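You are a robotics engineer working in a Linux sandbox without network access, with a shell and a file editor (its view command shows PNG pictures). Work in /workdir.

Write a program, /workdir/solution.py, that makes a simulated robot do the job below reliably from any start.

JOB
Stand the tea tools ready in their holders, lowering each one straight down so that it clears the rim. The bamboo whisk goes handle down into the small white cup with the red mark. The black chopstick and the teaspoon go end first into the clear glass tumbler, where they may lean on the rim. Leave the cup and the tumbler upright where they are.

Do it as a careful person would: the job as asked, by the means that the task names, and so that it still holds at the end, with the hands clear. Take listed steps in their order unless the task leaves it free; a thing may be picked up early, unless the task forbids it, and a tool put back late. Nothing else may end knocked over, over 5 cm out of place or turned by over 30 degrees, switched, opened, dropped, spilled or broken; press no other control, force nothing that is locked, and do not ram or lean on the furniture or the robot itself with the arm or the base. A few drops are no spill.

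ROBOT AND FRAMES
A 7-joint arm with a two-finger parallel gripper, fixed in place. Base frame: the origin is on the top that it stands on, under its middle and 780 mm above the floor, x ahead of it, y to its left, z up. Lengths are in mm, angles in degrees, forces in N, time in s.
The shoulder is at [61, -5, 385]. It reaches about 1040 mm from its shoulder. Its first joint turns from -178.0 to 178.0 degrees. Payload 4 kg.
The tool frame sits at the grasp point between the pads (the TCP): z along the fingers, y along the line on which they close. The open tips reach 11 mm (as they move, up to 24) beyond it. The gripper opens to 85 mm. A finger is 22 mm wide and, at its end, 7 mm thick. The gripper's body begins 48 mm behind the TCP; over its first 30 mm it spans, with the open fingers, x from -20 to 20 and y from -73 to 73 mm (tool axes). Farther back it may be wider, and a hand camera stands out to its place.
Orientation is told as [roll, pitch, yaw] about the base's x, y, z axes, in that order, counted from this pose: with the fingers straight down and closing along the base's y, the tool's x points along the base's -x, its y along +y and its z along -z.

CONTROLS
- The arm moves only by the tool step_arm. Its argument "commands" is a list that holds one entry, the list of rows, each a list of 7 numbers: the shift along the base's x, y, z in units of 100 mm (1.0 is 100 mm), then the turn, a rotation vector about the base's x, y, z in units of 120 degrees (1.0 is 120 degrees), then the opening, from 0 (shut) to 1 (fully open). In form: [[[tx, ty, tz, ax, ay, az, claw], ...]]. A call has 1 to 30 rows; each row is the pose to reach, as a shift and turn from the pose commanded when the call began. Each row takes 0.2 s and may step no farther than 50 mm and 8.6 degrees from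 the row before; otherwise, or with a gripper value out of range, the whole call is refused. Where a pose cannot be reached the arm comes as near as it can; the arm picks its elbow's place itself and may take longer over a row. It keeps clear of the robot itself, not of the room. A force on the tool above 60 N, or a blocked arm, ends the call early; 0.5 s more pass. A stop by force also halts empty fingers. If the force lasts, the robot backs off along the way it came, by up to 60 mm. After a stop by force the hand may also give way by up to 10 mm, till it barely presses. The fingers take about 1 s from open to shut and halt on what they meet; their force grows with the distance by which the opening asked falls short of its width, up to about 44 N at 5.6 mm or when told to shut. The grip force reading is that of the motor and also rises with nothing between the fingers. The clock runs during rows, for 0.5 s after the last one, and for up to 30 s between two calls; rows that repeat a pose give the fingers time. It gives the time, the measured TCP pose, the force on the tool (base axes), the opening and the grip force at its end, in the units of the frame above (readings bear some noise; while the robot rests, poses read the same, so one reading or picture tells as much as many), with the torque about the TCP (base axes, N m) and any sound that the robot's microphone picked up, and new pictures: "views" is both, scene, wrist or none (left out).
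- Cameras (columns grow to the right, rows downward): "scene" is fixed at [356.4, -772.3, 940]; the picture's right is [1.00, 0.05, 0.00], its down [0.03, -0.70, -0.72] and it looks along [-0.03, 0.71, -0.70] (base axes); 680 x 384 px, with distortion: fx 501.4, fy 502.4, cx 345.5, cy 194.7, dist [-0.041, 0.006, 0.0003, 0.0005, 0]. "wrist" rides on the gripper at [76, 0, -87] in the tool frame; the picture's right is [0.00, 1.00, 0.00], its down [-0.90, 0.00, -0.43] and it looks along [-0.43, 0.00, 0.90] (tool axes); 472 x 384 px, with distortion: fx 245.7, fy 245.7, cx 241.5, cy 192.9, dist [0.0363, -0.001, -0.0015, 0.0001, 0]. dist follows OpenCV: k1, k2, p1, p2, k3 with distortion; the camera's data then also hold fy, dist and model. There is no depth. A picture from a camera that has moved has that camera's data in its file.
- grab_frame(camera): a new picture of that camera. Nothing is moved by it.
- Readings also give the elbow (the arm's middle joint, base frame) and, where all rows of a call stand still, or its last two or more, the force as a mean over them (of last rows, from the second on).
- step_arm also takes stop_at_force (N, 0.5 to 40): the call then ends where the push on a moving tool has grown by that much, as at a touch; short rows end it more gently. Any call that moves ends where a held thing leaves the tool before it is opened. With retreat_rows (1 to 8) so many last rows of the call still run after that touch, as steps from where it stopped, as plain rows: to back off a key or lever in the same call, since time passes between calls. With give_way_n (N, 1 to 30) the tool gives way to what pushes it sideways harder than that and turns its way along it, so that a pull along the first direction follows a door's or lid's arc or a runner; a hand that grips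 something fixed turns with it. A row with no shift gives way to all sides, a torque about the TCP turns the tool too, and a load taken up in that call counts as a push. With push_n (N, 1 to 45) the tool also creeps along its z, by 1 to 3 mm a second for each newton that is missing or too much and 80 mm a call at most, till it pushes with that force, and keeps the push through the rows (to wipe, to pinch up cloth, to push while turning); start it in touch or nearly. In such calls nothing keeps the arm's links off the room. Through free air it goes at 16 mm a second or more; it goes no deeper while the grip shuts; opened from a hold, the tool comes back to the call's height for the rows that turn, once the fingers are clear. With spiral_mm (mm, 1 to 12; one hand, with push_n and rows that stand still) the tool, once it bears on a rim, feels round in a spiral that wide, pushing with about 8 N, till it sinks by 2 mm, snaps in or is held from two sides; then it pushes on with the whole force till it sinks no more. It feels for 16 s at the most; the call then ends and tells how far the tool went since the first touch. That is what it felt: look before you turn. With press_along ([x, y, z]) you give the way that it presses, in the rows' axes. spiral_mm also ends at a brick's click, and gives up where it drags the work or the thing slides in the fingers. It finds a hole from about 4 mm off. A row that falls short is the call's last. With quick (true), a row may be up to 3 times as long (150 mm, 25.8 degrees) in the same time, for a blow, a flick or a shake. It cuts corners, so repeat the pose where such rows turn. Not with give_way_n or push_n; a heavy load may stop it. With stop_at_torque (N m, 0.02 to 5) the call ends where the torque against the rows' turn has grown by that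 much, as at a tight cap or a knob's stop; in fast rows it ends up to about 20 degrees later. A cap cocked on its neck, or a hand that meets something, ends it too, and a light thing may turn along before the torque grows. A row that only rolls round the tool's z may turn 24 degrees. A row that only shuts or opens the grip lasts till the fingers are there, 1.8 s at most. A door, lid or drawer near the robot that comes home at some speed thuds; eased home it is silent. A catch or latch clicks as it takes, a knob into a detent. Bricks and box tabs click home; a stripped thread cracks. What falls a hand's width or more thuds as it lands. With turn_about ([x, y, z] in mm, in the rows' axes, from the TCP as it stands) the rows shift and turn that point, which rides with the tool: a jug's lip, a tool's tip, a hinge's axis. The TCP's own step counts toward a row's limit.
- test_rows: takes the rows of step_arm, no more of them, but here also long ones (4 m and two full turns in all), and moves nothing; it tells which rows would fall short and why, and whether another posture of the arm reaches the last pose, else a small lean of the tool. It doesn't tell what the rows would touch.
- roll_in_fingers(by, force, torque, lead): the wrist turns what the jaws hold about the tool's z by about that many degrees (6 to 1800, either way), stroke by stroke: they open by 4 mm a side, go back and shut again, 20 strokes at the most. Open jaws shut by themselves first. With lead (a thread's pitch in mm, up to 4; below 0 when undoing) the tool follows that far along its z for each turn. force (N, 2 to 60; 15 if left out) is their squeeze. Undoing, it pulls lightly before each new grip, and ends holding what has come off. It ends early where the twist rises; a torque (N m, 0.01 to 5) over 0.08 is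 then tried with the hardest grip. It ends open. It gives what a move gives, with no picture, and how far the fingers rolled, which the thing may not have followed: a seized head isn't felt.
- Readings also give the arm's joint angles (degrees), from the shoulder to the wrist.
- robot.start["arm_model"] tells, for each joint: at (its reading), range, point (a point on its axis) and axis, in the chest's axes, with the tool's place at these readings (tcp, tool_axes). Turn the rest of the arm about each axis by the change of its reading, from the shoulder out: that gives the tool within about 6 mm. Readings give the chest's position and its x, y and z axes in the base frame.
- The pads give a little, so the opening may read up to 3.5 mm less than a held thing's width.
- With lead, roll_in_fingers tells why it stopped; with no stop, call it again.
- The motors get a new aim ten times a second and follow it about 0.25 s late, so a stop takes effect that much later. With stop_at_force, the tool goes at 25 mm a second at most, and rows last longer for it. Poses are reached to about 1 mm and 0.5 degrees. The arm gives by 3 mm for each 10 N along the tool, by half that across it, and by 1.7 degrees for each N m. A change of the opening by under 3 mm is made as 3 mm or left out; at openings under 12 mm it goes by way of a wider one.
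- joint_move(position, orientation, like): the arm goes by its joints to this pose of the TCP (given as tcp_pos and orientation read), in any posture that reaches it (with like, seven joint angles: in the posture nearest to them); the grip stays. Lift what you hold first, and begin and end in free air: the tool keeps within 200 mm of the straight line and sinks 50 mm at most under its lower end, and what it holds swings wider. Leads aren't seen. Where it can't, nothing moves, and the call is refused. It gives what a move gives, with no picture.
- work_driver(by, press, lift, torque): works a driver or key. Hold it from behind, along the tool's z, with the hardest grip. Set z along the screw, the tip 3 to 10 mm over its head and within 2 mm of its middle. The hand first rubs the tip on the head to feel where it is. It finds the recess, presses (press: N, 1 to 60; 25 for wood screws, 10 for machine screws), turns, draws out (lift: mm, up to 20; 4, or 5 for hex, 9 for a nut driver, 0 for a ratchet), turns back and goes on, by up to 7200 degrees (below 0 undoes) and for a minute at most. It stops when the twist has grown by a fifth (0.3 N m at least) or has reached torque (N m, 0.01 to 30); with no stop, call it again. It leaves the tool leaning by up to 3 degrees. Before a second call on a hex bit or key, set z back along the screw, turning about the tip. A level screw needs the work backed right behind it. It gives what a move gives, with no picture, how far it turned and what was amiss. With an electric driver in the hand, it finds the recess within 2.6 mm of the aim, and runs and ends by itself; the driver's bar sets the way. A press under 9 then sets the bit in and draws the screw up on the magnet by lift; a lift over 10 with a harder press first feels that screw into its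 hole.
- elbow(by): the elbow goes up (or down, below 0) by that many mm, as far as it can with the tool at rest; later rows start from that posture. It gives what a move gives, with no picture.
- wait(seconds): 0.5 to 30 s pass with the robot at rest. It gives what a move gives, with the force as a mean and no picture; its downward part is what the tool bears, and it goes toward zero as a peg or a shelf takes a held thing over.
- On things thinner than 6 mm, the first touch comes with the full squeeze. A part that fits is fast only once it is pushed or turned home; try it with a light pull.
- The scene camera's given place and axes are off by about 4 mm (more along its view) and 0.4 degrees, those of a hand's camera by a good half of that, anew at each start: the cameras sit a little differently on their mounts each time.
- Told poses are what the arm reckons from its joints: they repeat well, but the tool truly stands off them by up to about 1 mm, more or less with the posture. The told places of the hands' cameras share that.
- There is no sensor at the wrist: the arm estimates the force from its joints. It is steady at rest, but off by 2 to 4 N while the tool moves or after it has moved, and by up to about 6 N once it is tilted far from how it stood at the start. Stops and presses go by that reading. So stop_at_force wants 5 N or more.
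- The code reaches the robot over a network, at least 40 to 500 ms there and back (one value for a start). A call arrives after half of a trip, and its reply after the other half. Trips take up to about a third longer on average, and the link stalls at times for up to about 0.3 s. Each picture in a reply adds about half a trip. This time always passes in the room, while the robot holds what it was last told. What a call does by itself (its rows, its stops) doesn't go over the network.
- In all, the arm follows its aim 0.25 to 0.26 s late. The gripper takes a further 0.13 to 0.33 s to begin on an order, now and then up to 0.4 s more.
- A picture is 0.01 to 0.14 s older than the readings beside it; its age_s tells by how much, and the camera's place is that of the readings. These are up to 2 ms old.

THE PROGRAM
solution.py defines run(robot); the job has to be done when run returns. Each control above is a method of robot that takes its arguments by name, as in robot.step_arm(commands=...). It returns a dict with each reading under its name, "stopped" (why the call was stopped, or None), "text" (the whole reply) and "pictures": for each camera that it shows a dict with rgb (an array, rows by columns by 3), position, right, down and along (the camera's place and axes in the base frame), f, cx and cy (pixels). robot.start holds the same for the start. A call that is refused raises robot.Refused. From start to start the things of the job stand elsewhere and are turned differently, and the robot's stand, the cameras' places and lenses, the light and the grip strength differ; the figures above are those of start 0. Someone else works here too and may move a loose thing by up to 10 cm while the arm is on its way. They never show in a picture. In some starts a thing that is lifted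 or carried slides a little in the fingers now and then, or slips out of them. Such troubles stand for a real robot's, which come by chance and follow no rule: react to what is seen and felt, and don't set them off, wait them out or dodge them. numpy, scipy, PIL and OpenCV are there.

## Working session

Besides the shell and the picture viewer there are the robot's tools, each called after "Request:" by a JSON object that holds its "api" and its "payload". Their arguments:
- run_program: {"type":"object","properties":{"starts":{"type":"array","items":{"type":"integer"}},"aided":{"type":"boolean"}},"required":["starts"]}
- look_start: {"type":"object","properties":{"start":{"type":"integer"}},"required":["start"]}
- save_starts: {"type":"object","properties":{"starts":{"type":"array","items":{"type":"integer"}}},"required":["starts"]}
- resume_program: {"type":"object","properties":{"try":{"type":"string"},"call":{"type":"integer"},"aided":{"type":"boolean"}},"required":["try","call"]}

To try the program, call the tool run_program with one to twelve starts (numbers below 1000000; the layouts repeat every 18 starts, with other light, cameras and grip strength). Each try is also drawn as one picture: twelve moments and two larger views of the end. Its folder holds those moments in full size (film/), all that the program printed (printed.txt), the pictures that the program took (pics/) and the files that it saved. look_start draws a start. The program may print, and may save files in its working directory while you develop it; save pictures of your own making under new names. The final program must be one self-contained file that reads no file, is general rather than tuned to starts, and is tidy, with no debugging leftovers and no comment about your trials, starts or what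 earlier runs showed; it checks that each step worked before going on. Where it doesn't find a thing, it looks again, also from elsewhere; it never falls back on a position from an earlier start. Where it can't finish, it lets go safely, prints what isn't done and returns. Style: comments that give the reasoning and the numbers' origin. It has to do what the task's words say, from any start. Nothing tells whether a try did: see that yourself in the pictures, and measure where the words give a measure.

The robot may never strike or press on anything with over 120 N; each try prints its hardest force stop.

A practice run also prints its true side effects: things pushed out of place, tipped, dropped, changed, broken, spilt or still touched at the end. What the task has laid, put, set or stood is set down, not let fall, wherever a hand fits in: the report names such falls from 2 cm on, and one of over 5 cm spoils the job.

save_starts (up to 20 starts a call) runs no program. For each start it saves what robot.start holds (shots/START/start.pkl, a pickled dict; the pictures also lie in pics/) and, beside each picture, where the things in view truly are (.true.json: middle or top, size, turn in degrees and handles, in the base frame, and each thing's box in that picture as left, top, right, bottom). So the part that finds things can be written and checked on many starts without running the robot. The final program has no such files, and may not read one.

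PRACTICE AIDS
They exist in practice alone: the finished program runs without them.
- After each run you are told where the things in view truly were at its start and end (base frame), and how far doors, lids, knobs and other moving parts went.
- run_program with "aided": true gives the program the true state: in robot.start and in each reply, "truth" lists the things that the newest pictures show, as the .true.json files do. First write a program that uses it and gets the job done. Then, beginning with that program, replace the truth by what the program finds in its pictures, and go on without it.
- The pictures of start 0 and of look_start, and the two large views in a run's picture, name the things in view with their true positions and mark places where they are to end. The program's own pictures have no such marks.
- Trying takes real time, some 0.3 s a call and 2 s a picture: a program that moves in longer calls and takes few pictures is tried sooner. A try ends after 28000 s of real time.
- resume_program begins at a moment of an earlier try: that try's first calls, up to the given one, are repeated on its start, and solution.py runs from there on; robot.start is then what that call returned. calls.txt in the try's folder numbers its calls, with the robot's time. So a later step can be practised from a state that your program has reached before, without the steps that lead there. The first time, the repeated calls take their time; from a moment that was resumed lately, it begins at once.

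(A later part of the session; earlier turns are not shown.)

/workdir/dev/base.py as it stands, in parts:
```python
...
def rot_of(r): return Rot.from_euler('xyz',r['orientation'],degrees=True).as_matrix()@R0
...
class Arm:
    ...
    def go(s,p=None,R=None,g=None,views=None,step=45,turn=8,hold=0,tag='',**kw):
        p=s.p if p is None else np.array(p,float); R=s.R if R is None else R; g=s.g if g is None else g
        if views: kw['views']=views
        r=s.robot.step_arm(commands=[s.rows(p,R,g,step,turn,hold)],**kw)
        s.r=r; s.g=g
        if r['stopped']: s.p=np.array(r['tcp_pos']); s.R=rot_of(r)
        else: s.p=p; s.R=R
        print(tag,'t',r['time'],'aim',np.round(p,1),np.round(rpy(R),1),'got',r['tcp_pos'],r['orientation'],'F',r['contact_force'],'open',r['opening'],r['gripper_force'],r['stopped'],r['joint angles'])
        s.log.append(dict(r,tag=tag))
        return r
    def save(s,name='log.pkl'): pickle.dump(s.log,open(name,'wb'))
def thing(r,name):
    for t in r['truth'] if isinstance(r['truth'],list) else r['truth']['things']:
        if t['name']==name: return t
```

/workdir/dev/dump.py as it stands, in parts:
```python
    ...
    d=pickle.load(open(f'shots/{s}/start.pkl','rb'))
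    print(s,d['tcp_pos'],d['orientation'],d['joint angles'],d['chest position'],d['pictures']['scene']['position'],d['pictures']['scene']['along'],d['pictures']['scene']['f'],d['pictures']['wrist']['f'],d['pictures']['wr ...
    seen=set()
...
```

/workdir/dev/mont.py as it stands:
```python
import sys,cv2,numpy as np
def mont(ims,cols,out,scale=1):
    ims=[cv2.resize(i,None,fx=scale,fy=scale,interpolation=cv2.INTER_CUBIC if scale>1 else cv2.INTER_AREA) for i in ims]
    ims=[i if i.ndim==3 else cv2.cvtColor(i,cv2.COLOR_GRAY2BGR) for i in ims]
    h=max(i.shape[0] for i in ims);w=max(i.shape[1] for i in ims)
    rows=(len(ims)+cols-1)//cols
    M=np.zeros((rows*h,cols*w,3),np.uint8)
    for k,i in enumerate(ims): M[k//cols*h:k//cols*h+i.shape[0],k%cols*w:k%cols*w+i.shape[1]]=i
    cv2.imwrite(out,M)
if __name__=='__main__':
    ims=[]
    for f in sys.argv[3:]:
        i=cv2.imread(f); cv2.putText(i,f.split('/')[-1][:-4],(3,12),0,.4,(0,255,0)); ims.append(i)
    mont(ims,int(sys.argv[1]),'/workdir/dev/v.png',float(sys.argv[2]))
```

View /workdir/dev/v.png

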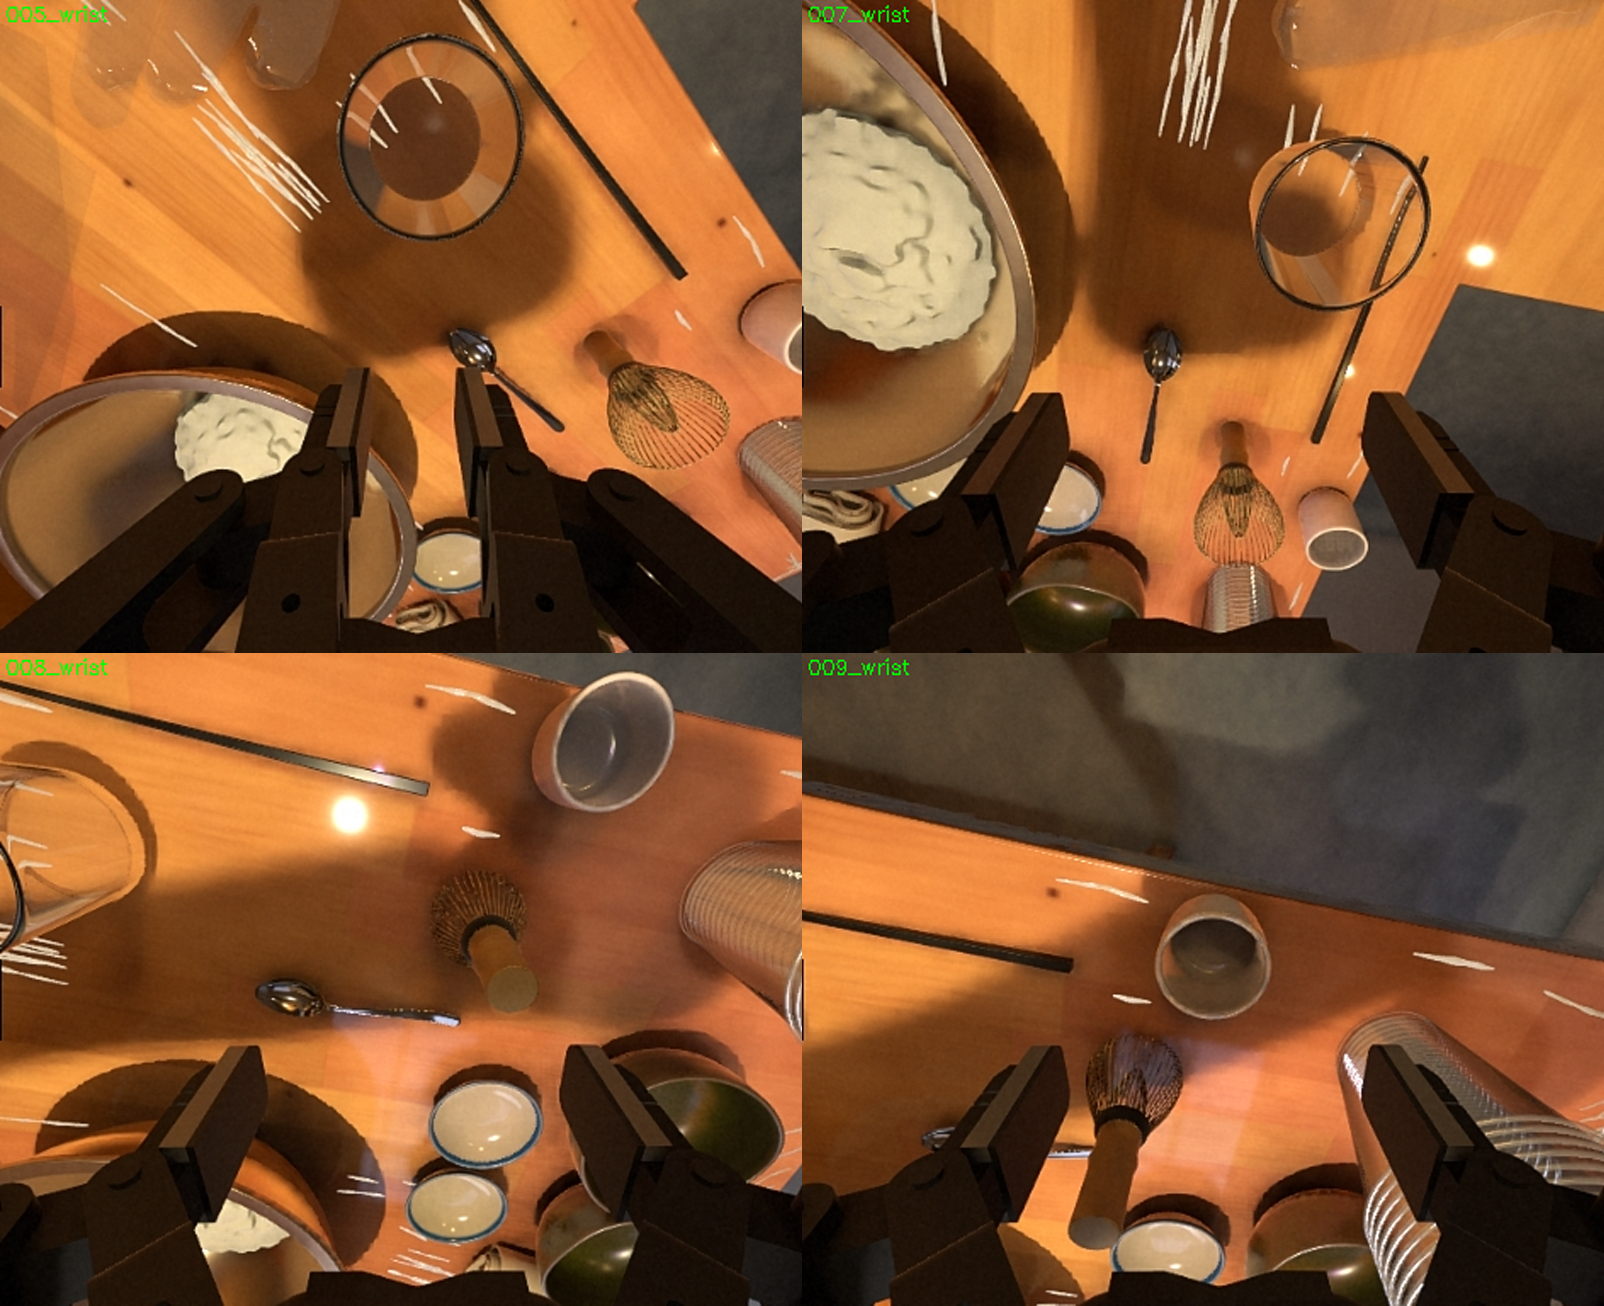

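```bash
cd /workdir && cat >> dev/base.py <<'E'
def att(h,t=0,r=0):
    """heading of tool x, tilt of the fingers toward the heading, roll about heading"""
    return Rot.from_euler('ZXY',[h,r,-t],degrees=True).as_matrix()@np.diag([1.,-1.,-1.])
E
cat dev/base.py > solution.py; cat >> solution.py <<'E'
def run(robot):
    a=Arm(robot)
    a.go([436,100,330],att(90))
    a.go([450,-50,330],att(0),views='wrist',hold=1)
    a.go([540,-272,451],att(0,60))
    a.go([560,-272,451],att(0,90,-44.3),views='scene',hold=1)
    a.go([560,-272,451],att(0,90,45.7),views='both',hold=1)
    a.go(g=0.3,views='both',hold=4)
    a.go(g=0.0,views='both',hold=4)
    a.go(g=0.68,views='both',hold=4)
    a.go([540,-200,400],att(0,30),g=1)
    a.go([450,-50,330],att(0))
    a.go([560,-40,280],att(135,0))
    a.go([590,-70,150],att(135,35),views='wrist',hold=1)
    a.go([570,-50,130],att(135,50),views='wrist',hold=1)
    a.go([560,-40,280],att(135,0))
    a.go([480,-40,280],att(45,0))
    a.go([490,-75,100],att(45,0),views='wrist',hold=1)
    a.go([480,-40,280],att(45,0))
    a.go([330,-40,170],att(45,10),views='wrist',hold=1)
    a.save()
E
```

```text
(no output)
```

Request:
{"api": "run_program", "payload": {"starts": [18], "aided": true}}

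```text
start 18: the program ran to its end; ended at 47 s after 18 calls; force stops 0; side effects: none; picture: runs/003_start18/film.png
truly, at the start (base frame, mm): bamboo whisk middle [510.0, 42.0, 54.0], turned 111.0 degrees; sake cup top [485.0, 163.0, 5.0], turned 129.0 degrees; teaspoon middle [544.0, -21.0, 7.0], turned -135.0 degrees; tumbler top [370.0, -93.0, 12.0], turned -149.0 degrees; chopstick middle [375.0, 7.0, 4.0], turned -135.0 degrees; plastic cup middle [609.0, 210.0, 146.0], turned -135.0 degrees; plastic cup middle [609.0, 210.0, 141.0], turned -135.0 degrees; plastic cup middle [609.0, 210.0, 136.0], turned -135.0 degrees; plastic cup middle [609.0, 210.0, 131.0], turned -135.0 degrees; plastic cup middle [609.0, 210.0, 126.0], turned -135.0 degrees; plastic cup middle [609.0, 210.0, 121.0], turned -135.0 degrees; plastic cup middle [609.0, 210.0, 116.0], turned -135.0 degrees; plastic cup middle [609.0, 210.0, 111.0], turned -135.0 degrees; plastic cup middle [609.0, 210.0, 106.0], turned -135.0 degrees; plastic cup middle [609.0, 210.0, 101.0], turned -135.0 degrees; plastic cup middle [609.0, 210.0, 96.0], turned -135.0 degrees
truly, at the end (base frame, mm): bamboo whisk middle [510.0, 42.0, 54.0], turned 111.0 degrees; sake cup top [485.0, 163.0, 5.0], turned 129.0 degrees; teaspoon middle [544.0, -21.0, 7.0], turned -135.0 degrees; tumbler top [370.0, -93.0, 12.0], turned -149.0 degrees; chopstick middle [375.0, 7.0, 4.0], turned -135.0 degrees; tumbler middle [370.0, -93.0, 46.0], turned -149.0 degrees; plastic glove middle [231.0, -205.0, 2.0], its own corners [[198.0, -88.0, 0.0], [88.0, -180.0, 0.0], [157.0, -305.0, 16.0], [351.0, -234.0, 10.0]], 100% lying open; plastic glove middle [230.0, -217.0, 0.0], its own corners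 [[176.0, -90.0, 0.0], [84.0, -204.0, 0.0], [162.0, -331.0, 1.0], [365.0, -288.0, 0.0]], 100% lying open; small cup middle [485.0, 163.0, 23.0], turned 129.0 degrees; steel mixing bowl middle [613.0, -231.0, 49.0], turned -135.0 degrees; small dish middle [669.0, 2.0, 12.0], turned -65.0 degrees; plastic cup middle [609.0, 210.0, 146.0], turned -135.0 degrees; plastic cup middle [609.0, 210.0, 141.0], turned -135.0 degrees; plastic cup middle [609.0, 210.0, 136.0], turned -135.0 degrees; plastic cup middle [609.0, 210.0, 131.0], turned -135.0 degrees; plastic cup middle [609.0, 210.0, 126.0], turned -135.0 degrees
. -272.  451.] [-90.   44.3  90. ] got [559.9, -271.8, 451.5] [-89.8, 43.9, 90.2] F [2.5, -1.4, 1.3] open 85.2 0.0 None [-99.1, 92.3, -104.6, 126.1, -30.6, -30.2, 70.9]
 t 17.8 aim [ 560. -272.  451.] [-90.   44.3  90. ] got [559.8, -272.0, 451.4] [-89.8, 44.0, 90.1] F [2.4, -1.3, 1.3] open 26.0 0.0 None [-99.1, 92.2, -104.5, 126.1, -30.6, -30.2, 70.9]
 t 20.2 aim [ 560. -272.  451.] [-90.   44.3  90. ] got [559.8, -272.0, 451.4] [-89.8, 44.0, 90.1] F [2.4, -1.4, 1.3] open 0.0 34.8 None [-99.1, 92.2, -104.5, 126.1, -30.6, -30.2, 70.9]
 t 23.1 aim [ 560. -272.  451.] [-90.   44.3  90. ] got [559.8, -272.0, 451.3] [-89.8, 44.0, 90.1] F [2.5, -1.4, 1.3] open 58.5 0.0 None [-99.1, 92.2, -104.5, 126.1, -30.6, -30.2, 70.9]
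 t 26.1 aim [ 540. -200.  400.] [  0.  30. 180.] got [539.3, -200.9, 400.3] [0.1, 30.0, 179.8] F [2.1, 0.1, 0.9] open 85.2 0.1 None [-57.3, 15.7, -32.4, 100.1, -7.8, 40.0, 32.4]
 t 27.9 aim [450. -50. 330.] [  0.   0. 180.] got [450.3, -50.2, 330.3] [0.2, 0.1, 179.7] F [1.7, -1.1, -0.4] open 85.2 0.0 None [-28.7, 18.4, -27.9, 101.6, 9.8, 62.2, -2.9]
 t 32.0 aim [560. -40. 280.] [  0.   0. -45.] got [560.4, -40.0, 280.4] [0.1, 0.0, -45.0] F [1.1, -0.6, -0.5] open 85.2 0.0 None [-35.3, 44.6, -56.3, 84.9, 38.1, 71.0, 109.1]
 t 34.0 aim [590. -70. 150.] [  0.  35. -45.] got [589.8, -69.5, 149.5] [-0.1, 35.2, -45.0] F [0.8, 0.5, -2.6] open 85.2 0.0 None [-30.6, 78.7, -54.2, 41.8, 29.1, 100.4, 132.6]
 t 35.4 aim [570. -50. 130.] [  0.  50. -45.] got [570.1, -49.9, 130.3] [0.0, 49.8, -45.0] F [0.5, 0.5, -3.0] open 85.2 0.0 None [-27.0, 88.6, -54.9, 27.3, 24.3, 113.9, 136.1]
 t 37.7 aim [560. -40. 280.] [  0.   0. -45.] got [559.7, -40.5, 280.4] [-0.1, 0.0, -45.1] F [0.4, 0.3, -1.4] open 85.2 0.1 None [-35.2, 44.6, -56.2, 84.7, 38.1, 71.2, 109.2]
 t 40.8 aim [480. -40. 280.] [   0.    0. -135.] got [479.6, -40.4, 280.5] [0.2, -0.1, -135.1] F [0.4, -0.5, -1.7] open 85.2 0.1 None [-30.7, 27.8, -36.1, 101.3, 19.3, 57.2, 32.0]
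 t 42.7 aim [490. -75. 100.] [   0.    0. -135.] got [489.8, -75.3, 100.0] [0.1, -0.2, -134.9] F [1.1, 1.0, -2.1] open 85.2 0.0 None [-25.9, 47.0, -23.9, 108.0, 34.1, 32.3, 24.4]
 t 44.8 aim [480. -40. 280.] [   0.    0. -135.] got [479.7, -39.8, 280.4] [0.2, -0.1, -134.9] F [0.4, -0.2, -1.8] open 85.2 0.1 None [-30.6, 27.8, -36.0, 101.4, 19.4, 57.0, 32.1]
 t 46.7 aim [330. -40. 170.] [   0.   10. -135.] got [330.1, -40.1, 169.9] [0.2, 10.0, -134.9] F [1.0, 0.8, -1.5] open 85.2 0.0 None [-44.8, 25.8, -33.3, 141.1, 24.5, 12.8, 36.1]
```

```bash
cd /workdir && cat > dev/hand.py <<'E'
import sys; sys.path.insert(0,'dev')
from base import *
from mont import mont
def proj(p,X):
    d=X-p['position']; z=d@p['along']; x=d@p['right']/z; y=d@p['down']/z
    k1,k2,p1,p2,k3=p['dist']; r2=x*x+y*y; k=1+k1*r2+k2*r2*r2
    return np.stack([(x*k+2*p1*x*y+p2*(r2+2*x*x))*p['f']+p['cx'],(y*k+p1*(r2+2*y*y)+2*p2*x*y)*p['fy']+p['cy']],-1)
def plane(p,o,a,b,ra,rb,s,grid=20,gamma=1):
    A,B=np.meshgrid(np.arange(ra[0],ra[1],1/s),np.arange(rb[0],rb[1],1/s))
    uv=proj(p,o+A[...,None]*a+B[...,None]*b).astype(np.float32)
    im=cv2.remap(p['rgb'][:,:,::-1].copy(),uv[...,0],uv[...,1],cv2.INTER_CUBIC)
    im=(255*(im/255)**gamma).astype(np.uint8)
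    ov=im.copy()
    for g in range(-1000,1000,grid):
        cv2.line(ov,(int((g-ra[0])*s),0),(int((g-ra[0])*s),2000),(255,255,0)); cv2.line(ov,(0,int((g-rb[0])*s)),(2000,int((g-rb[0])*s)),(255,255,0))
    im=cv2.addWeighted(im,.8,ov,.2,0)
    for g in range(-1000,1000,grid):
        cv2.putText(im,str(g),(int((g-ra[0])*s),10),0,.33,(0,255,0)); cv2.putText(im,str(g),(0,int((g-rb[0])*s)),0,.33,(0,255,0))
    return im
if __name__=='__main__':
    L=pickle.load(open('runs/003_start18/log.pkl','rb'))
    ims=[]
    for r in L:
        if 'scene' in r['pictures']:
            R=rot_of(r); p=r['pictures']['scene']
            b=R[:,0] if abs(R[:,0]@p['along'])<.5 else R[:,1]
            print(r['tcp_pos'],r['joint angles'],R.T@p['along'])
            ims.append(plane(p,np.array(r['tcp_pos']),R[:,2],b,(-340,40),(-110,120),2,gamma=.6))
    mont(ims,2,'dev/v.png')
    W=[r['pictures']['wrist'] for r in L if 'wrist' in r['pictures']]
    e=np.array([.7071,.7071,0]);n=np.array([-.7071,.7071,0]);z=np.array([0,0,1.])
    ims=[plane(W[-3],np.array([510,42,0.]),z,e,(-20,130),(-40,40),5,10),plane(W[-4],np.array([544,-21,0.]),e,-z,(-80,80),(-40,40),5,10),plane(W[-2],np.array([544,-21,7.]),e,n,(-80,80),(-40,40),5,10),plane(W[-1],np.array([375,7,4.]),e,n,(-130,130),(-40,40),3,10)]+[cv2.resize(w['rgb'][:260,:,::-1],None,fx=1.5,fy=1.5) for w in W[-4:]]
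    mont(ims,2,'dev/v2.png')
E
python3 dev/hand.py
```

```text
[560.0, -272.0, 451.3] [-101.9, 76.0, -89.3, 126.2, 8.0, -25.2, 113.4] [-0.95008844 -0.11478568 -0.29005497]
[559.9, -271.8, 451.5] [-99.1, 92.3, -104.6, 126.1, -30.6, -30.2, 70.9] [-0.11151611  0.94957269 -0.29300436]
[559.8, -272.0, 451.4] [-99.1, 92.2, -104.5, 126.1, -30.6, -30.2, 70.9] [-0.11280007  0.94973174 -0.29199565]
[559.8, -272.0, 451.4] [-99.1, 92.2, -104.5, 126.1, -30.6, -30.2, 70.9] [-0.11280007  0.94973174 -0.29199565]
[559.8, -272.0, 451.3] [-99.1, 92.2, -104.5, 126.1, -30.6, -30.2, 70.9] [-0.11280007  0.94973174 -0.29199565]
```

View /workdir/dev/v.png

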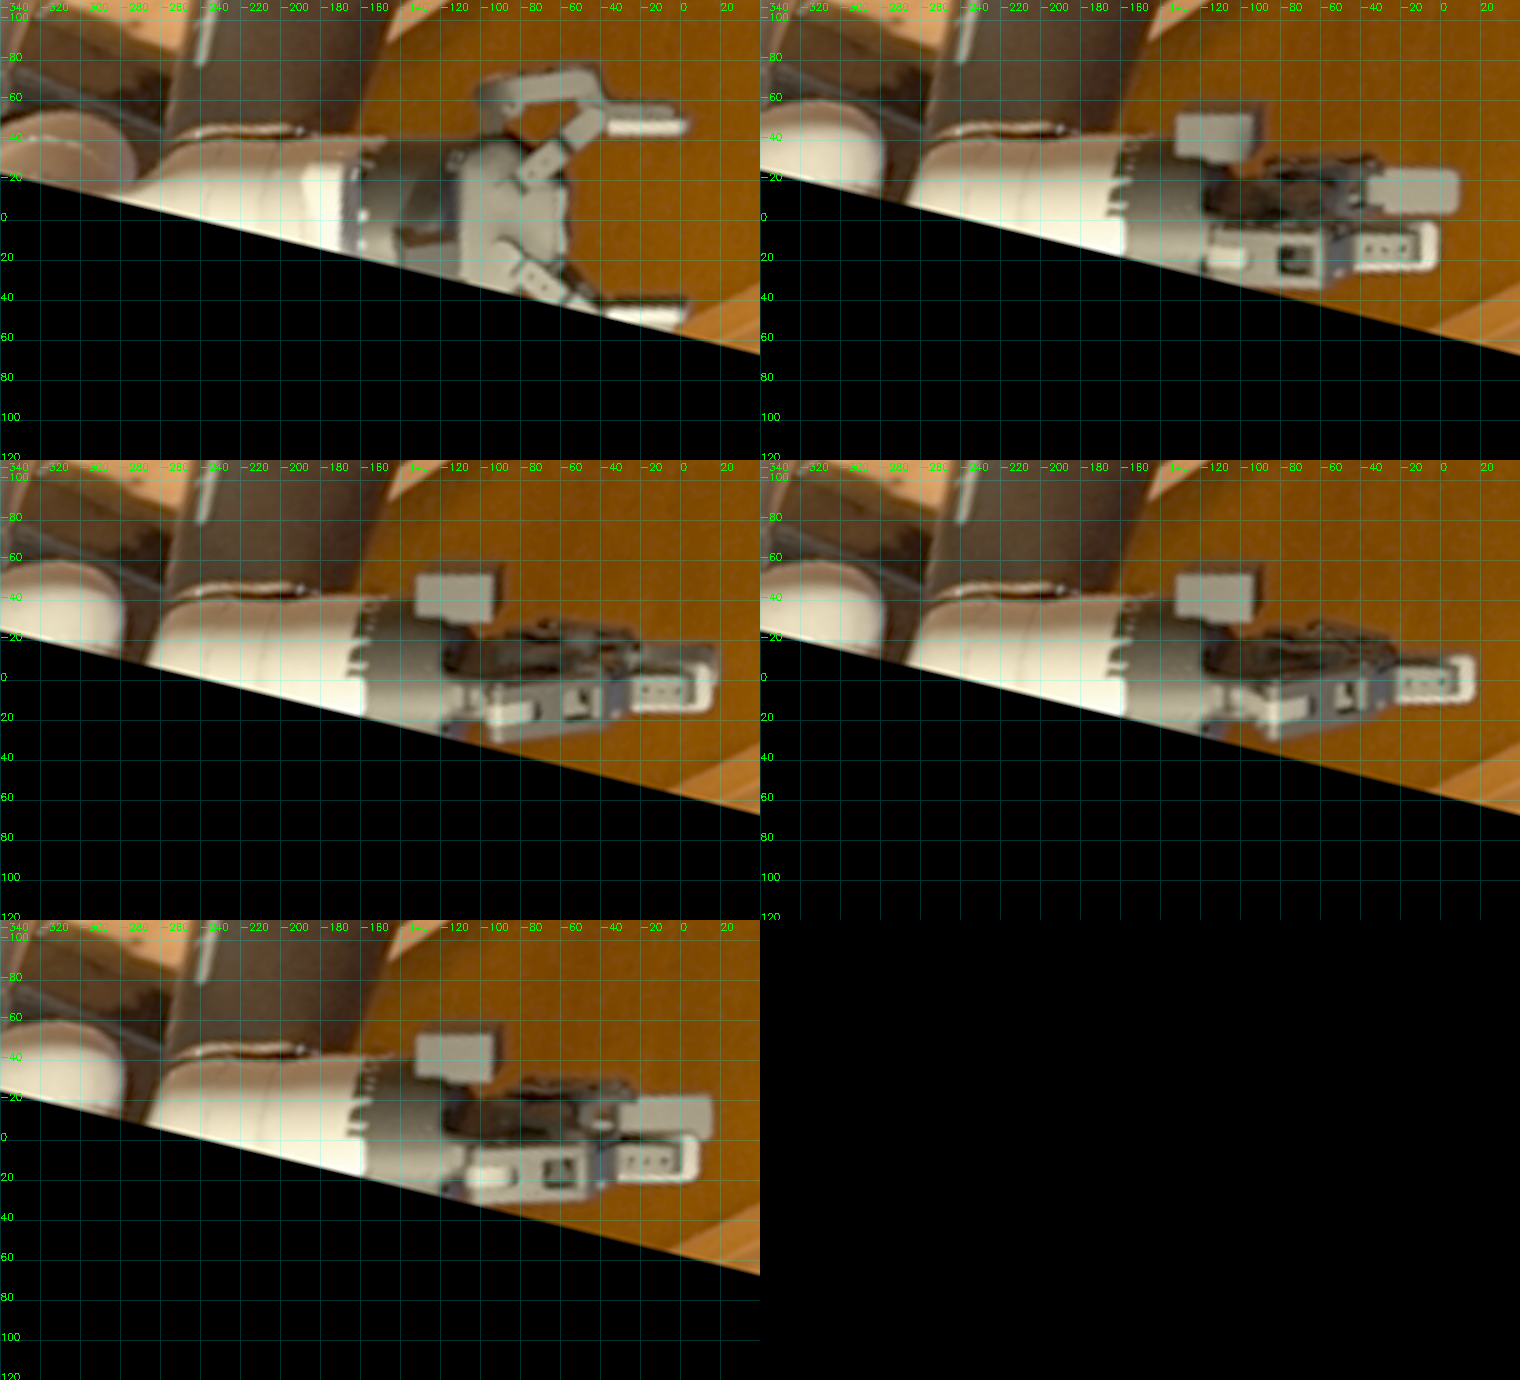

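View /workdir/dev/v2.png

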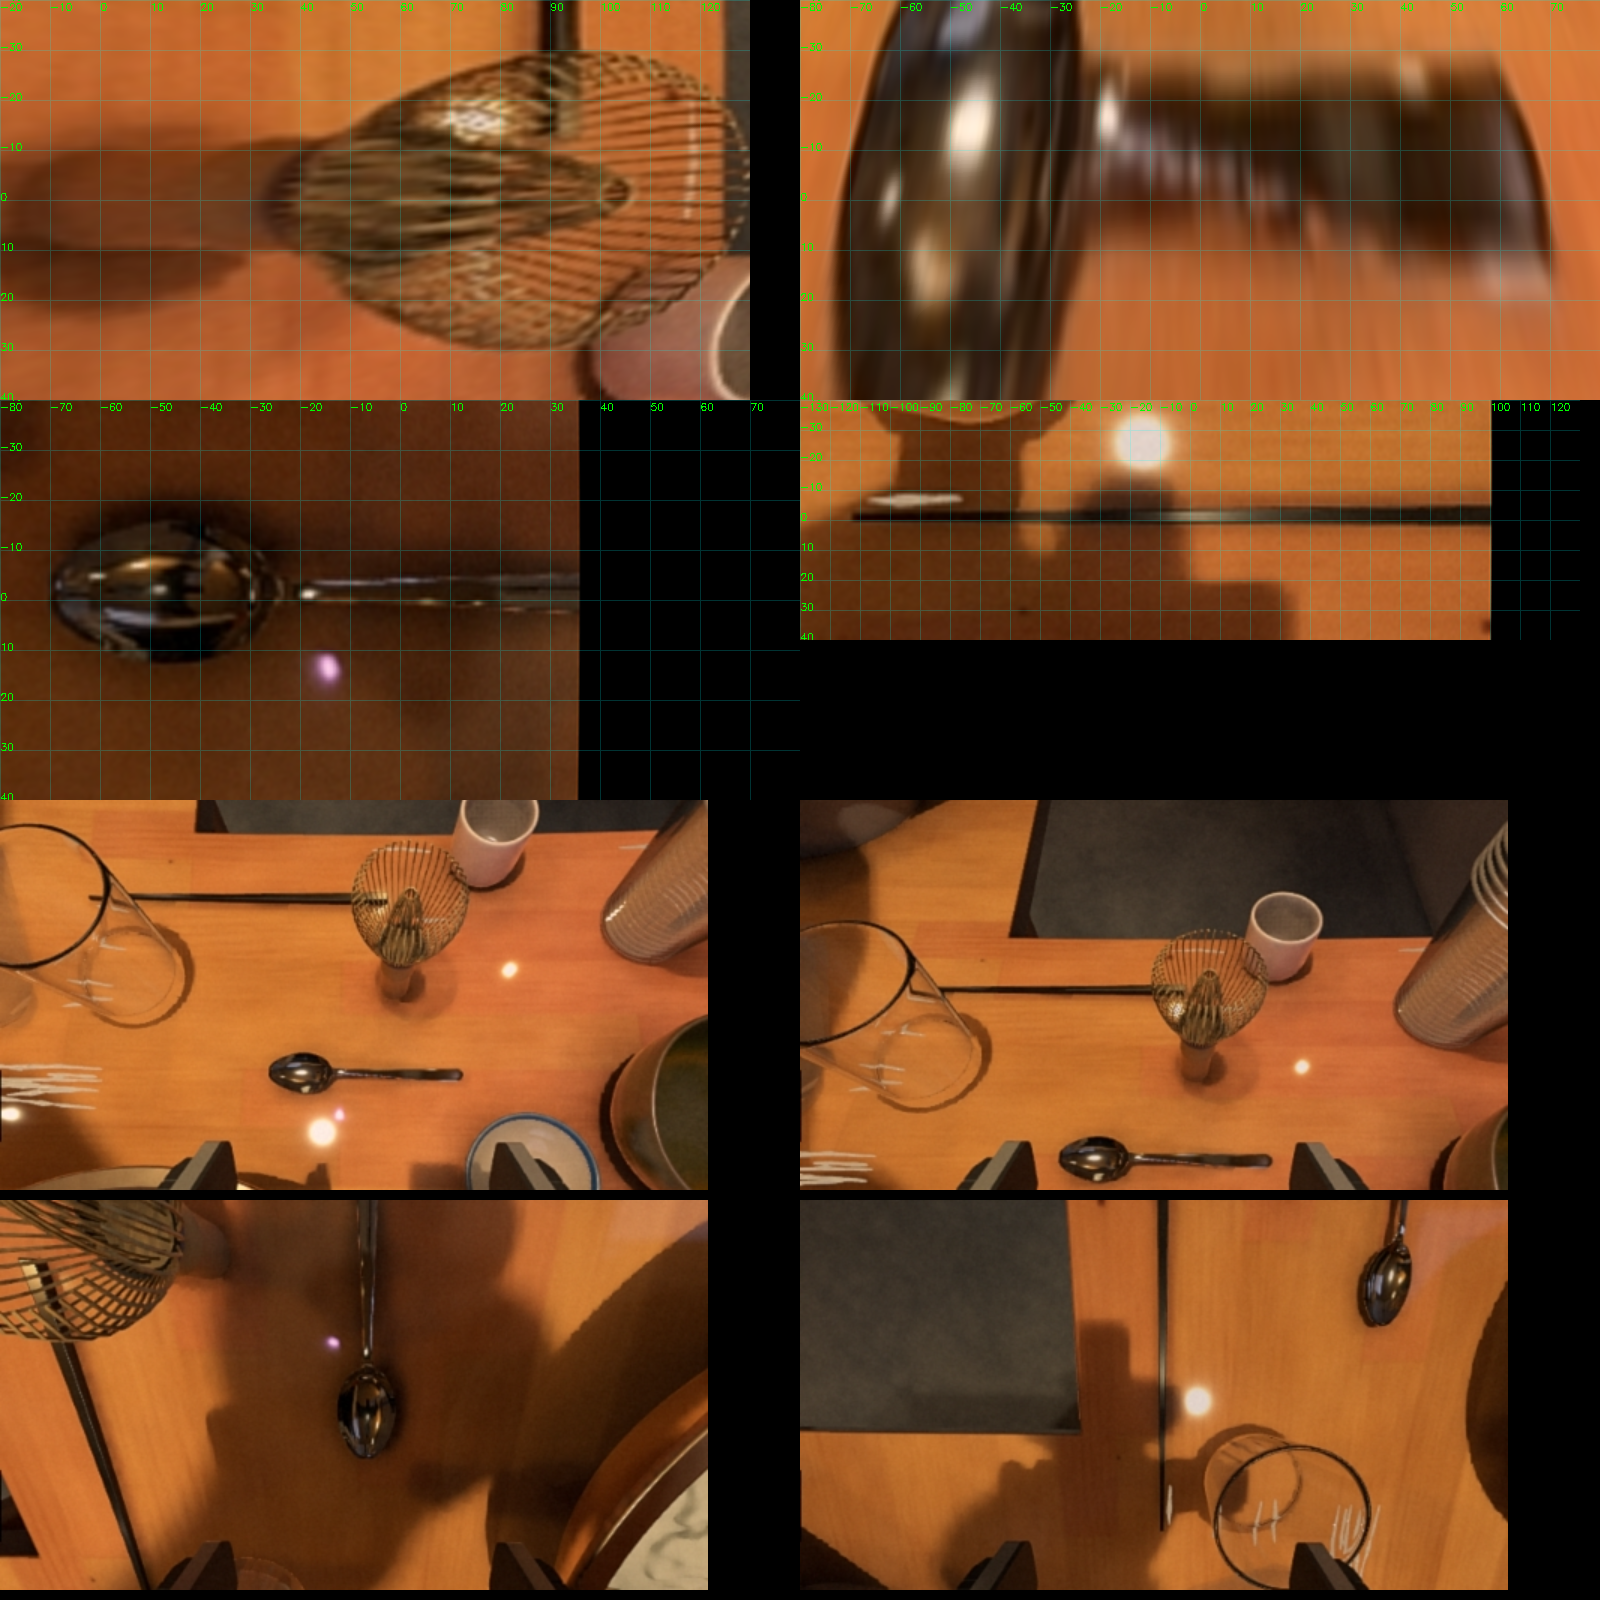

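```bash
cd /workdir && python3 - <<'E'
import sys; sys.path.insert(0,'dev')
from hand import *
ims=[]
for s,ax in ((7,0),(12,0),(6,1),(5,0)):
    r=pickle.load(open(f'shots/{s}/start.pkl','rb'))
    R=rot_of(r); p=r['pictures']['scene']
    v=np.array(r['tcp_pos'])-100*R[:,2]-p['position']; print(R.T@v/np.linalg.norm(v))
    ims.append(plane(p,np.array(r['tcp_pos']),R[:,2],R[:,ax],(-260,40),(-100,130),2,gamma=.6))
L=pickle.load(open('runs/002_start0/log.pkl','rb'))
z=np.array([0,0,1.])
for k,o in ((4,[510,42,0]),(6,[532,75,0])):
    p=L[k]['pictures']['wrist']; v=np.array(o)-p['position']; print(v); e=np.cross(v,z); e/=np.linalg.norm(e)
    ims.append(plane(p,np.array(o,float),z,e,(-30,170),(-50,50),3,10))
mont(ims,2,'dev/v.png')
E
```

```text
[-0.37169962 -0.88893669  0.26763958]
[-0.25383502  0.88185119  0.39737421]
[ 0.81570234 -0.08720191  0.57186145]
[-0.51713695  0.4565808   0.72394982]
[ 116.8  205.1 -287.4]
[ 111.3 -129.2 -217.1]
```

View /workdir/dev/v.png

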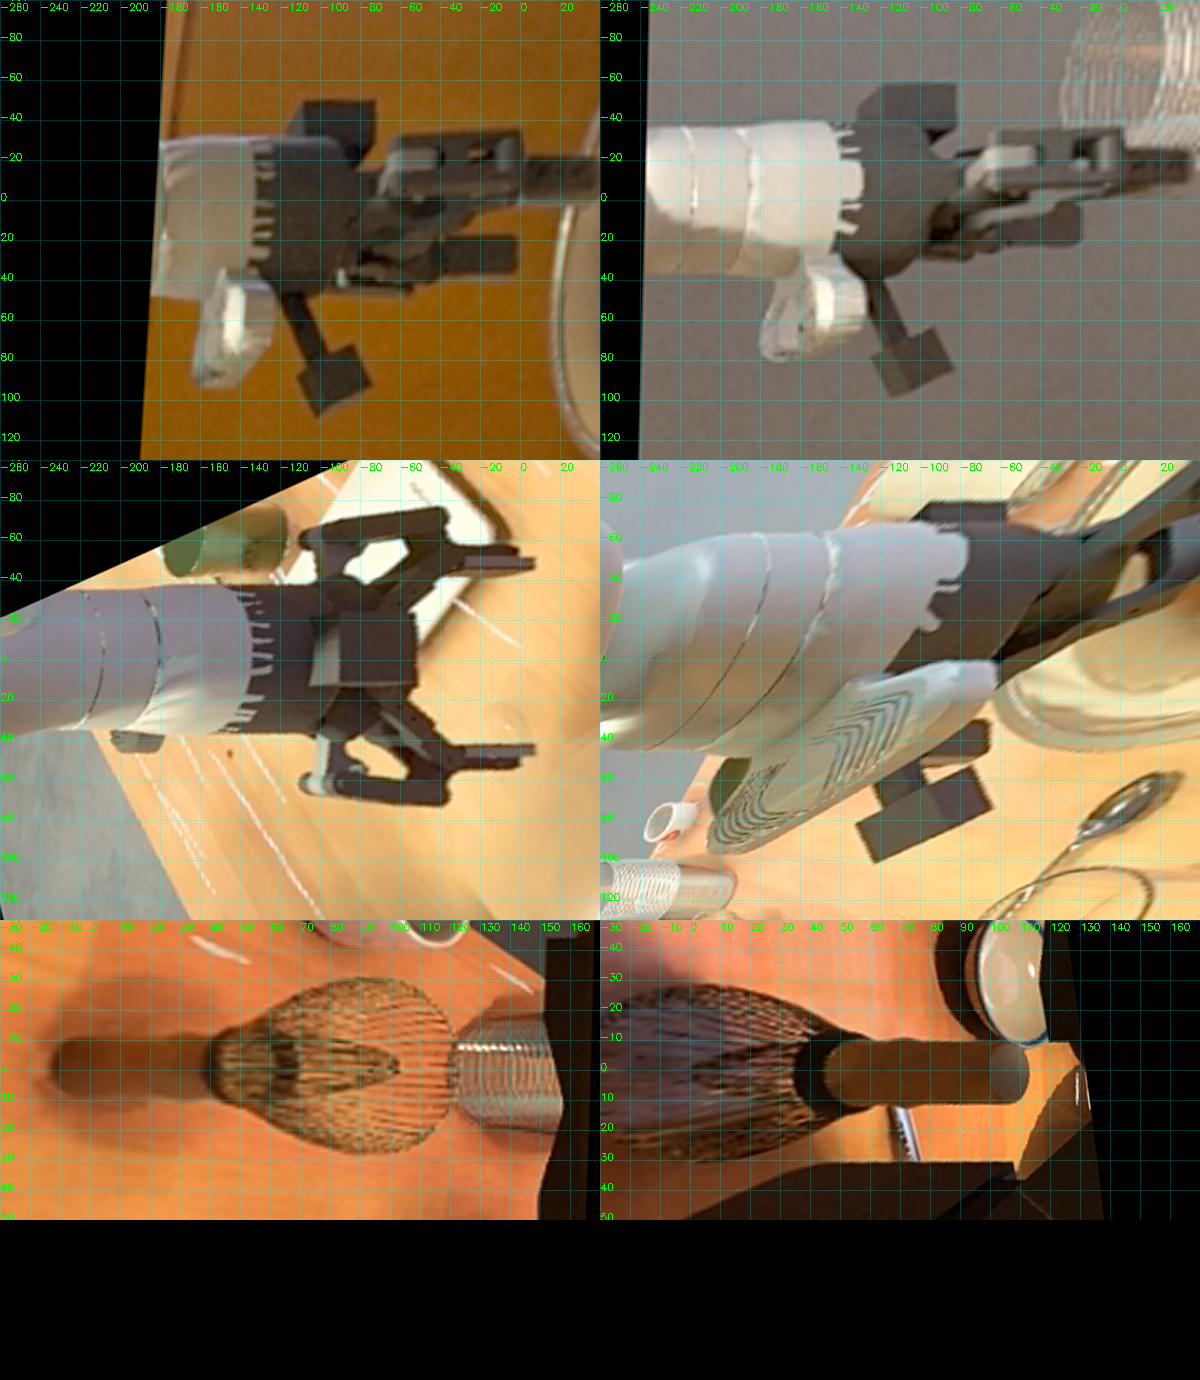

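```bash
cd /workdir && cat dev/base.py > solution.py; cat >> solution.py <<'E'
def show(r,n):
    t=thing(r,n); print('   ',t and {k:v for k,v in t.items() if k not in('size',)})
Z=np.array([0,0,1.])
def run(robot):
    a=Arm(robot)
    a.go([436,100,330],att(90))
    a.go([450,-50,330],att(-45),views='wrist')
    a.go([510,42,170],att(-45),views='wrist',hold=1)
    a.go([510,42,98],step=20,views='wrist',hold=1)
    for w in (62,58.5,55): show(a.go(g=w/85,hold=2),'bamboo whisk')
    show(a.go([510,42,165],step=20,views='both',hold=1),'bamboo whisk')
    show(a.go([485,163,165],step=30,views='both',hold=1),'bamboo whisk')
    show(a.go([485,163,110],step=15),'bamboo whisk')
    show(a.go([485,163,99],step=2,stop_at_force=6,views='both'),'bamboo whisk')
    show(a.go(g=1,hold=1),'bamboo whisk')
    show(a.go([485,163,250],step=30,views='wrist'),'bamboo whisk')
    T=np.array([370,-93,0.])
    for name,c,h,al,L,half,hi in (('chopstick',[375,7,0],45,30,160,115,-60),('teaspoon',[544,-21,0],-135,30,115,70,50)):
        d=np.array([np.cos(np.radians(h)),np.sin(np.radians(h)),0]); R=att(h,al)
        low=np.array(c)+half*d+3*Z; gp=np.array(c)+(half-L)*d
        p=gp-R@[-5,0,22]; p[2]=-(R@[-11,0,24])[2]
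        a.go([p[0],p[1],250],att(h,0),g=.3)
        a.go(p+110*Z,R,views='wrist',hold=1)
        a.go(p+8*Z,step=25,views='wrist',hold=1)
        r=a.go(p-4*Z,step=1,stop_at_force=6); print(r['text'][-250:])
        a.go(a.p+1*Z,hold=1)
        show(a.go(g=0,hold=2,views='both'),name)
        e=R.T@(low-a.p)
        show(a.go(a.p+130*Z,step=25,views='both',hold=1),name)
        a.go(a.p+150*Z,att(hi,al))
        R2=att(hi,al-90)
        print('wanted',R2@e)
        R2=att(hi,al-90)
        show(a.go(T+110*Z-R2@e,R2,views='both',hold=1),name)
        show(a.go(T+22*Z-R2@e,step=20),name)
        show(a.go(T+6*Z-R2@e,step=1.5,stop_at_force=6,views='both'),name)
        show(a.go(g=.3,hold=2,views='both'),name)
        show(a.go(a.p-60*a.R[:,2],step=20,views='both',hold=3),name)
        show(a.go(a.p+100*Z,step=40),name)
    a.save()
E
python3 - <<'E'
import sys; sys.path.insert(0,'/workdir/dev')
from base import *
R=att(0,30); print(R); d=R.T@[1,0,0]; print(d, att(0,-60)@d, att(0,-60))
E
```

```text
[[ 0.8660254  0.         0.5      ]
 [ 0.        -1.         0.       ]
 [ 0.5        0.        -0.8660254]]
[0.8660254 0.        0.5      ] [ 2.70118672e-16  0.00000000e+00 -1.00000000e+00] [[ 0.5        0.        -0.8660254]
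 [ 0.        -1.         0.       ]
 [-0.8660254  0.        -0.5      ]]
```

```bash
cd /workdir && sed -i 's/160,115,-60)/160,115,-100)/; s/115,70,50)/115,70,-100)/' solution.py
```

```text
(no output)
```

Request:
{"api": "run_program", "payload": {"starts": [18], "aided": true}}

```text
start 18: the program ran to its end; ended at 94 s after 41 calls; force stops 0; side effects: none; picture: runs/004_start18/film.png
truly, at the start (base frame, mm): bamboo whisk middle [510.0, 42.0, 54.0], turned 111.0 degrees; sake cup top [485.0, 163.0, 5.0], turned 129.0 degrees; teaspoon middle [544.0, -21.0, 7.0], turned -135.0 degrees; tumbler top [370.0, -93.0, 12.0], turned -149.0 degrees; chopstick middle [375.0, 7.0, 4.0], turned -135.0 degrees; plastic cup middle [609.0, 210.0, 146.0], turned -135.0 degrees; plastic cup middle [609.0, 210.0, 141.0], turned -135.0 degrees; plastic cup middle [609.0, 210.0, 136.0], turned -135.0 degrees; plastic cup middle [609.0, 210.0, 131.0], turned -135.0 degrees; plastic cup middle [609.0, 210.0, 126.0], turned -135.0 degrees; plastic cup middle [609.0, 210.0, 121.0], turned -135.0 degrees; plastic cup middle [609.0, 210.0, 116.0], turned -135.0 degrees; plastic cup middle [609.0, 210.0, 111.0], turned -135.0 degrees; plastic cup middle [609.0, 210.0, 106.0], turned -135.0 degrees; plastic cup middle [609.0, 210.0, 101.0], turned -135.0 degrees; plastic cup middle [609.0, 210.0, 96.0], turned -135.0 degrees
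truly, at the end (base frame, mm): bamboo whisk middle [485.0, 163.0, 59.0], turned 111.0 degrees; sake cup top [485.0, 163.0, 5.0], turned 128.0 degrees; teaspoon middle [544.0, -21.0, 7.0], turned -135.0 degrees; chopstick middle [375.0, 7.0, 4.0], turned -135.0 degrees; tumbler middle [370.0, -93.0, 46.0], turned -149.0 degrees; plastic cup middle [609.0, 210.0, 146.0], turned -135.0 degrees; plastic cup middle [609.0, 210.0, 141.0], turned -135.0 degrees; small cup middle [485.0, 163.0, 23.0], turned 128.0 degrees; plastic cup middle [609.0, 210.0, 136.0], turned -135.0 degrees; plastic cup middle [609.0, 210.0, 131.0], turned -135.0 degrees; plastic cup middle [609.0, 210.0, 126.0], turned -135.0 degrees; plastic cup middle [609.0, 210.0, 121.0], turned -135.0 degrees; plastic cup middle [609.0, 210.0, 116.0], turned -135.0 degrees; plastic cup middle [609.0, 210.0, 111.0], turned -135.0 degrees; plastic cup middle [609.0, 210.0, 106.0], turned -135.0 degrees; plastic cup middle [609.0, 210.0, 101.0], turned -135.0 degrees
3.3] [ 0. 30. 45.] got [585.1, 96.9, 377.1] [-1.5, 28.7, 45.0] F [-0.9, 0.4, -4.2] open 0.0 34.1 None [-162.0, -54.9, -172.9, 31.0, 11.7, 117.6, -144.0]
    {'name': 'teaspoon', 'centre': [544.0, -21.0, 7.0], 'yaw': -135.0, 'tilt': 0, 'foot_top_z': [0.0, 14.0], 'handles': [[558.0, -7.0, 7.0]]}
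 t 81.2 aim [580.5  15.5 303.3] [ 0. 30. 80.] got [585.0, 98.0, 399.6] [-1.6, 27.9, 50.0] F [1.0, 0.6, -1.8] open 0.0 34.3 None [-159.8, -53.0, -167.5, 30.7, 9.6, 117.6, -137.5]
wanted [   3.52238551   19.97644089 -121.66987298]
 t 84.4 aim [ 366.5 -113.   231.7] [ -0. -60.  80.] got [406.4, -8.0, 339.4] [35.6, -37.9, 46.1] F [1.6, -1.1, -2.8] open 0.0 34.6 None [-175.3, -48.0, -110.2, 101.0, -52.8, 117.6, -41.5]
    {'name': 'teaspoon', 'centre': [544.0, -21.0, 7.0], 'yaw': -135.0, 'tilt': 0, 'foot_top_z': [0.0, 14.0], 'handles': [[558.0, -7.0, 7.0]]}
 t 86.3 aim [ 366.5 -113.   143.7] [ -0. -60.  80.] got [406.2, -7.8, 250.6] [35.8, -37.8, 46.0] F [3.1, -0.6, -1.1] open 0.0 34.5 None [-175.5, -62.2, -108.1, 105.2, -59.8, 117.1, -29.9]
    {'name': 'teaspoon', 'centre': [544.0, -21.0, 7.0], 'yaw': -135.0, 'tilt': 0, 'foot_top_z': [0.0, 14.0], 'handles': [[558.0, -7.0, 7.0]]}
 t 89.3 aim [ 366.5 -113.   127.7] [ -0. -60.  80.] got [406.8, -7.8, 234.9] [35.7, -37.8, 46.1] F [2.6, 0.4, -0.7] open 0.0 34.9 None [-175.6, -64.5, -108.3, 105.5, -61.4, 116.8, -28.5]
    {'name': 'teaspoon', 'centre': [544.0, -21.0, 7.0], 'yaw': -135.0, 'tilt': 0, 'foot_top_z': [0.0, 14.0], 'handles': [[558.0, -7.0, 7.0]]}
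 t 91.3 aim [ 366.5 -113.   127.7] [ -0. -60.  80.] got [406.8, -7.8, 234.9] [35.7, -37.8, 46.1] F [2.5, 0.4, -0.8] open 26.0 0.0 None [-175.5, -64.4, -108.2, 105.5, -61.4, 116.8, -28.5]
    {'name': 'teaspoon', 'centre': [544.0, -21.0, 7.0], 'yaw': -135.0, 'tilt': 0, 'foot_top_z': [0.0, 14.0], 'handles': [[558.0, -7.0, 7.0]]}
 t 92.5 aim [ 357.5 -164.1  157.7] [ -0. -60.  80.] got [406.0, -9.2, 237.1] [35.6, -37.8, 46.1] F [3.1, 0.5, -2.5] open 26.0 0.0 None [-175.6, -64.4, -107.7, 105.5, -61.1, 117.2, -28.3]
    {'name': 'teaspoon', 'centre': [544.0, -21.0, 7.0], 'yaw': -135.0, 'tilt': 0, 'foot_top_z': [0.0, 14.0], 'handles': [[558.0, -7.0, 7.0]]}
 t 94.0 aim [ 357.5 -164.1  257.7] [ -0. -60.  80.] got [405.1, -9.7, 337.4] [35.2, -37.5, 46.3] F [2.3, 0.8, -2.3] open 26.0 0.2 None [-175.2, -48.2, -109.8, 101.1, -52.7, 117.3, -41.2]
    {'name': 'teaspoon', 'centre': [544.0, -21.0, 7.0], 'yaw': -135.0, 'tilt': 0, 'foot_top_z': [0.0, 14.0], 'handles': [[558.0, -7.0, 7.0]]}
```

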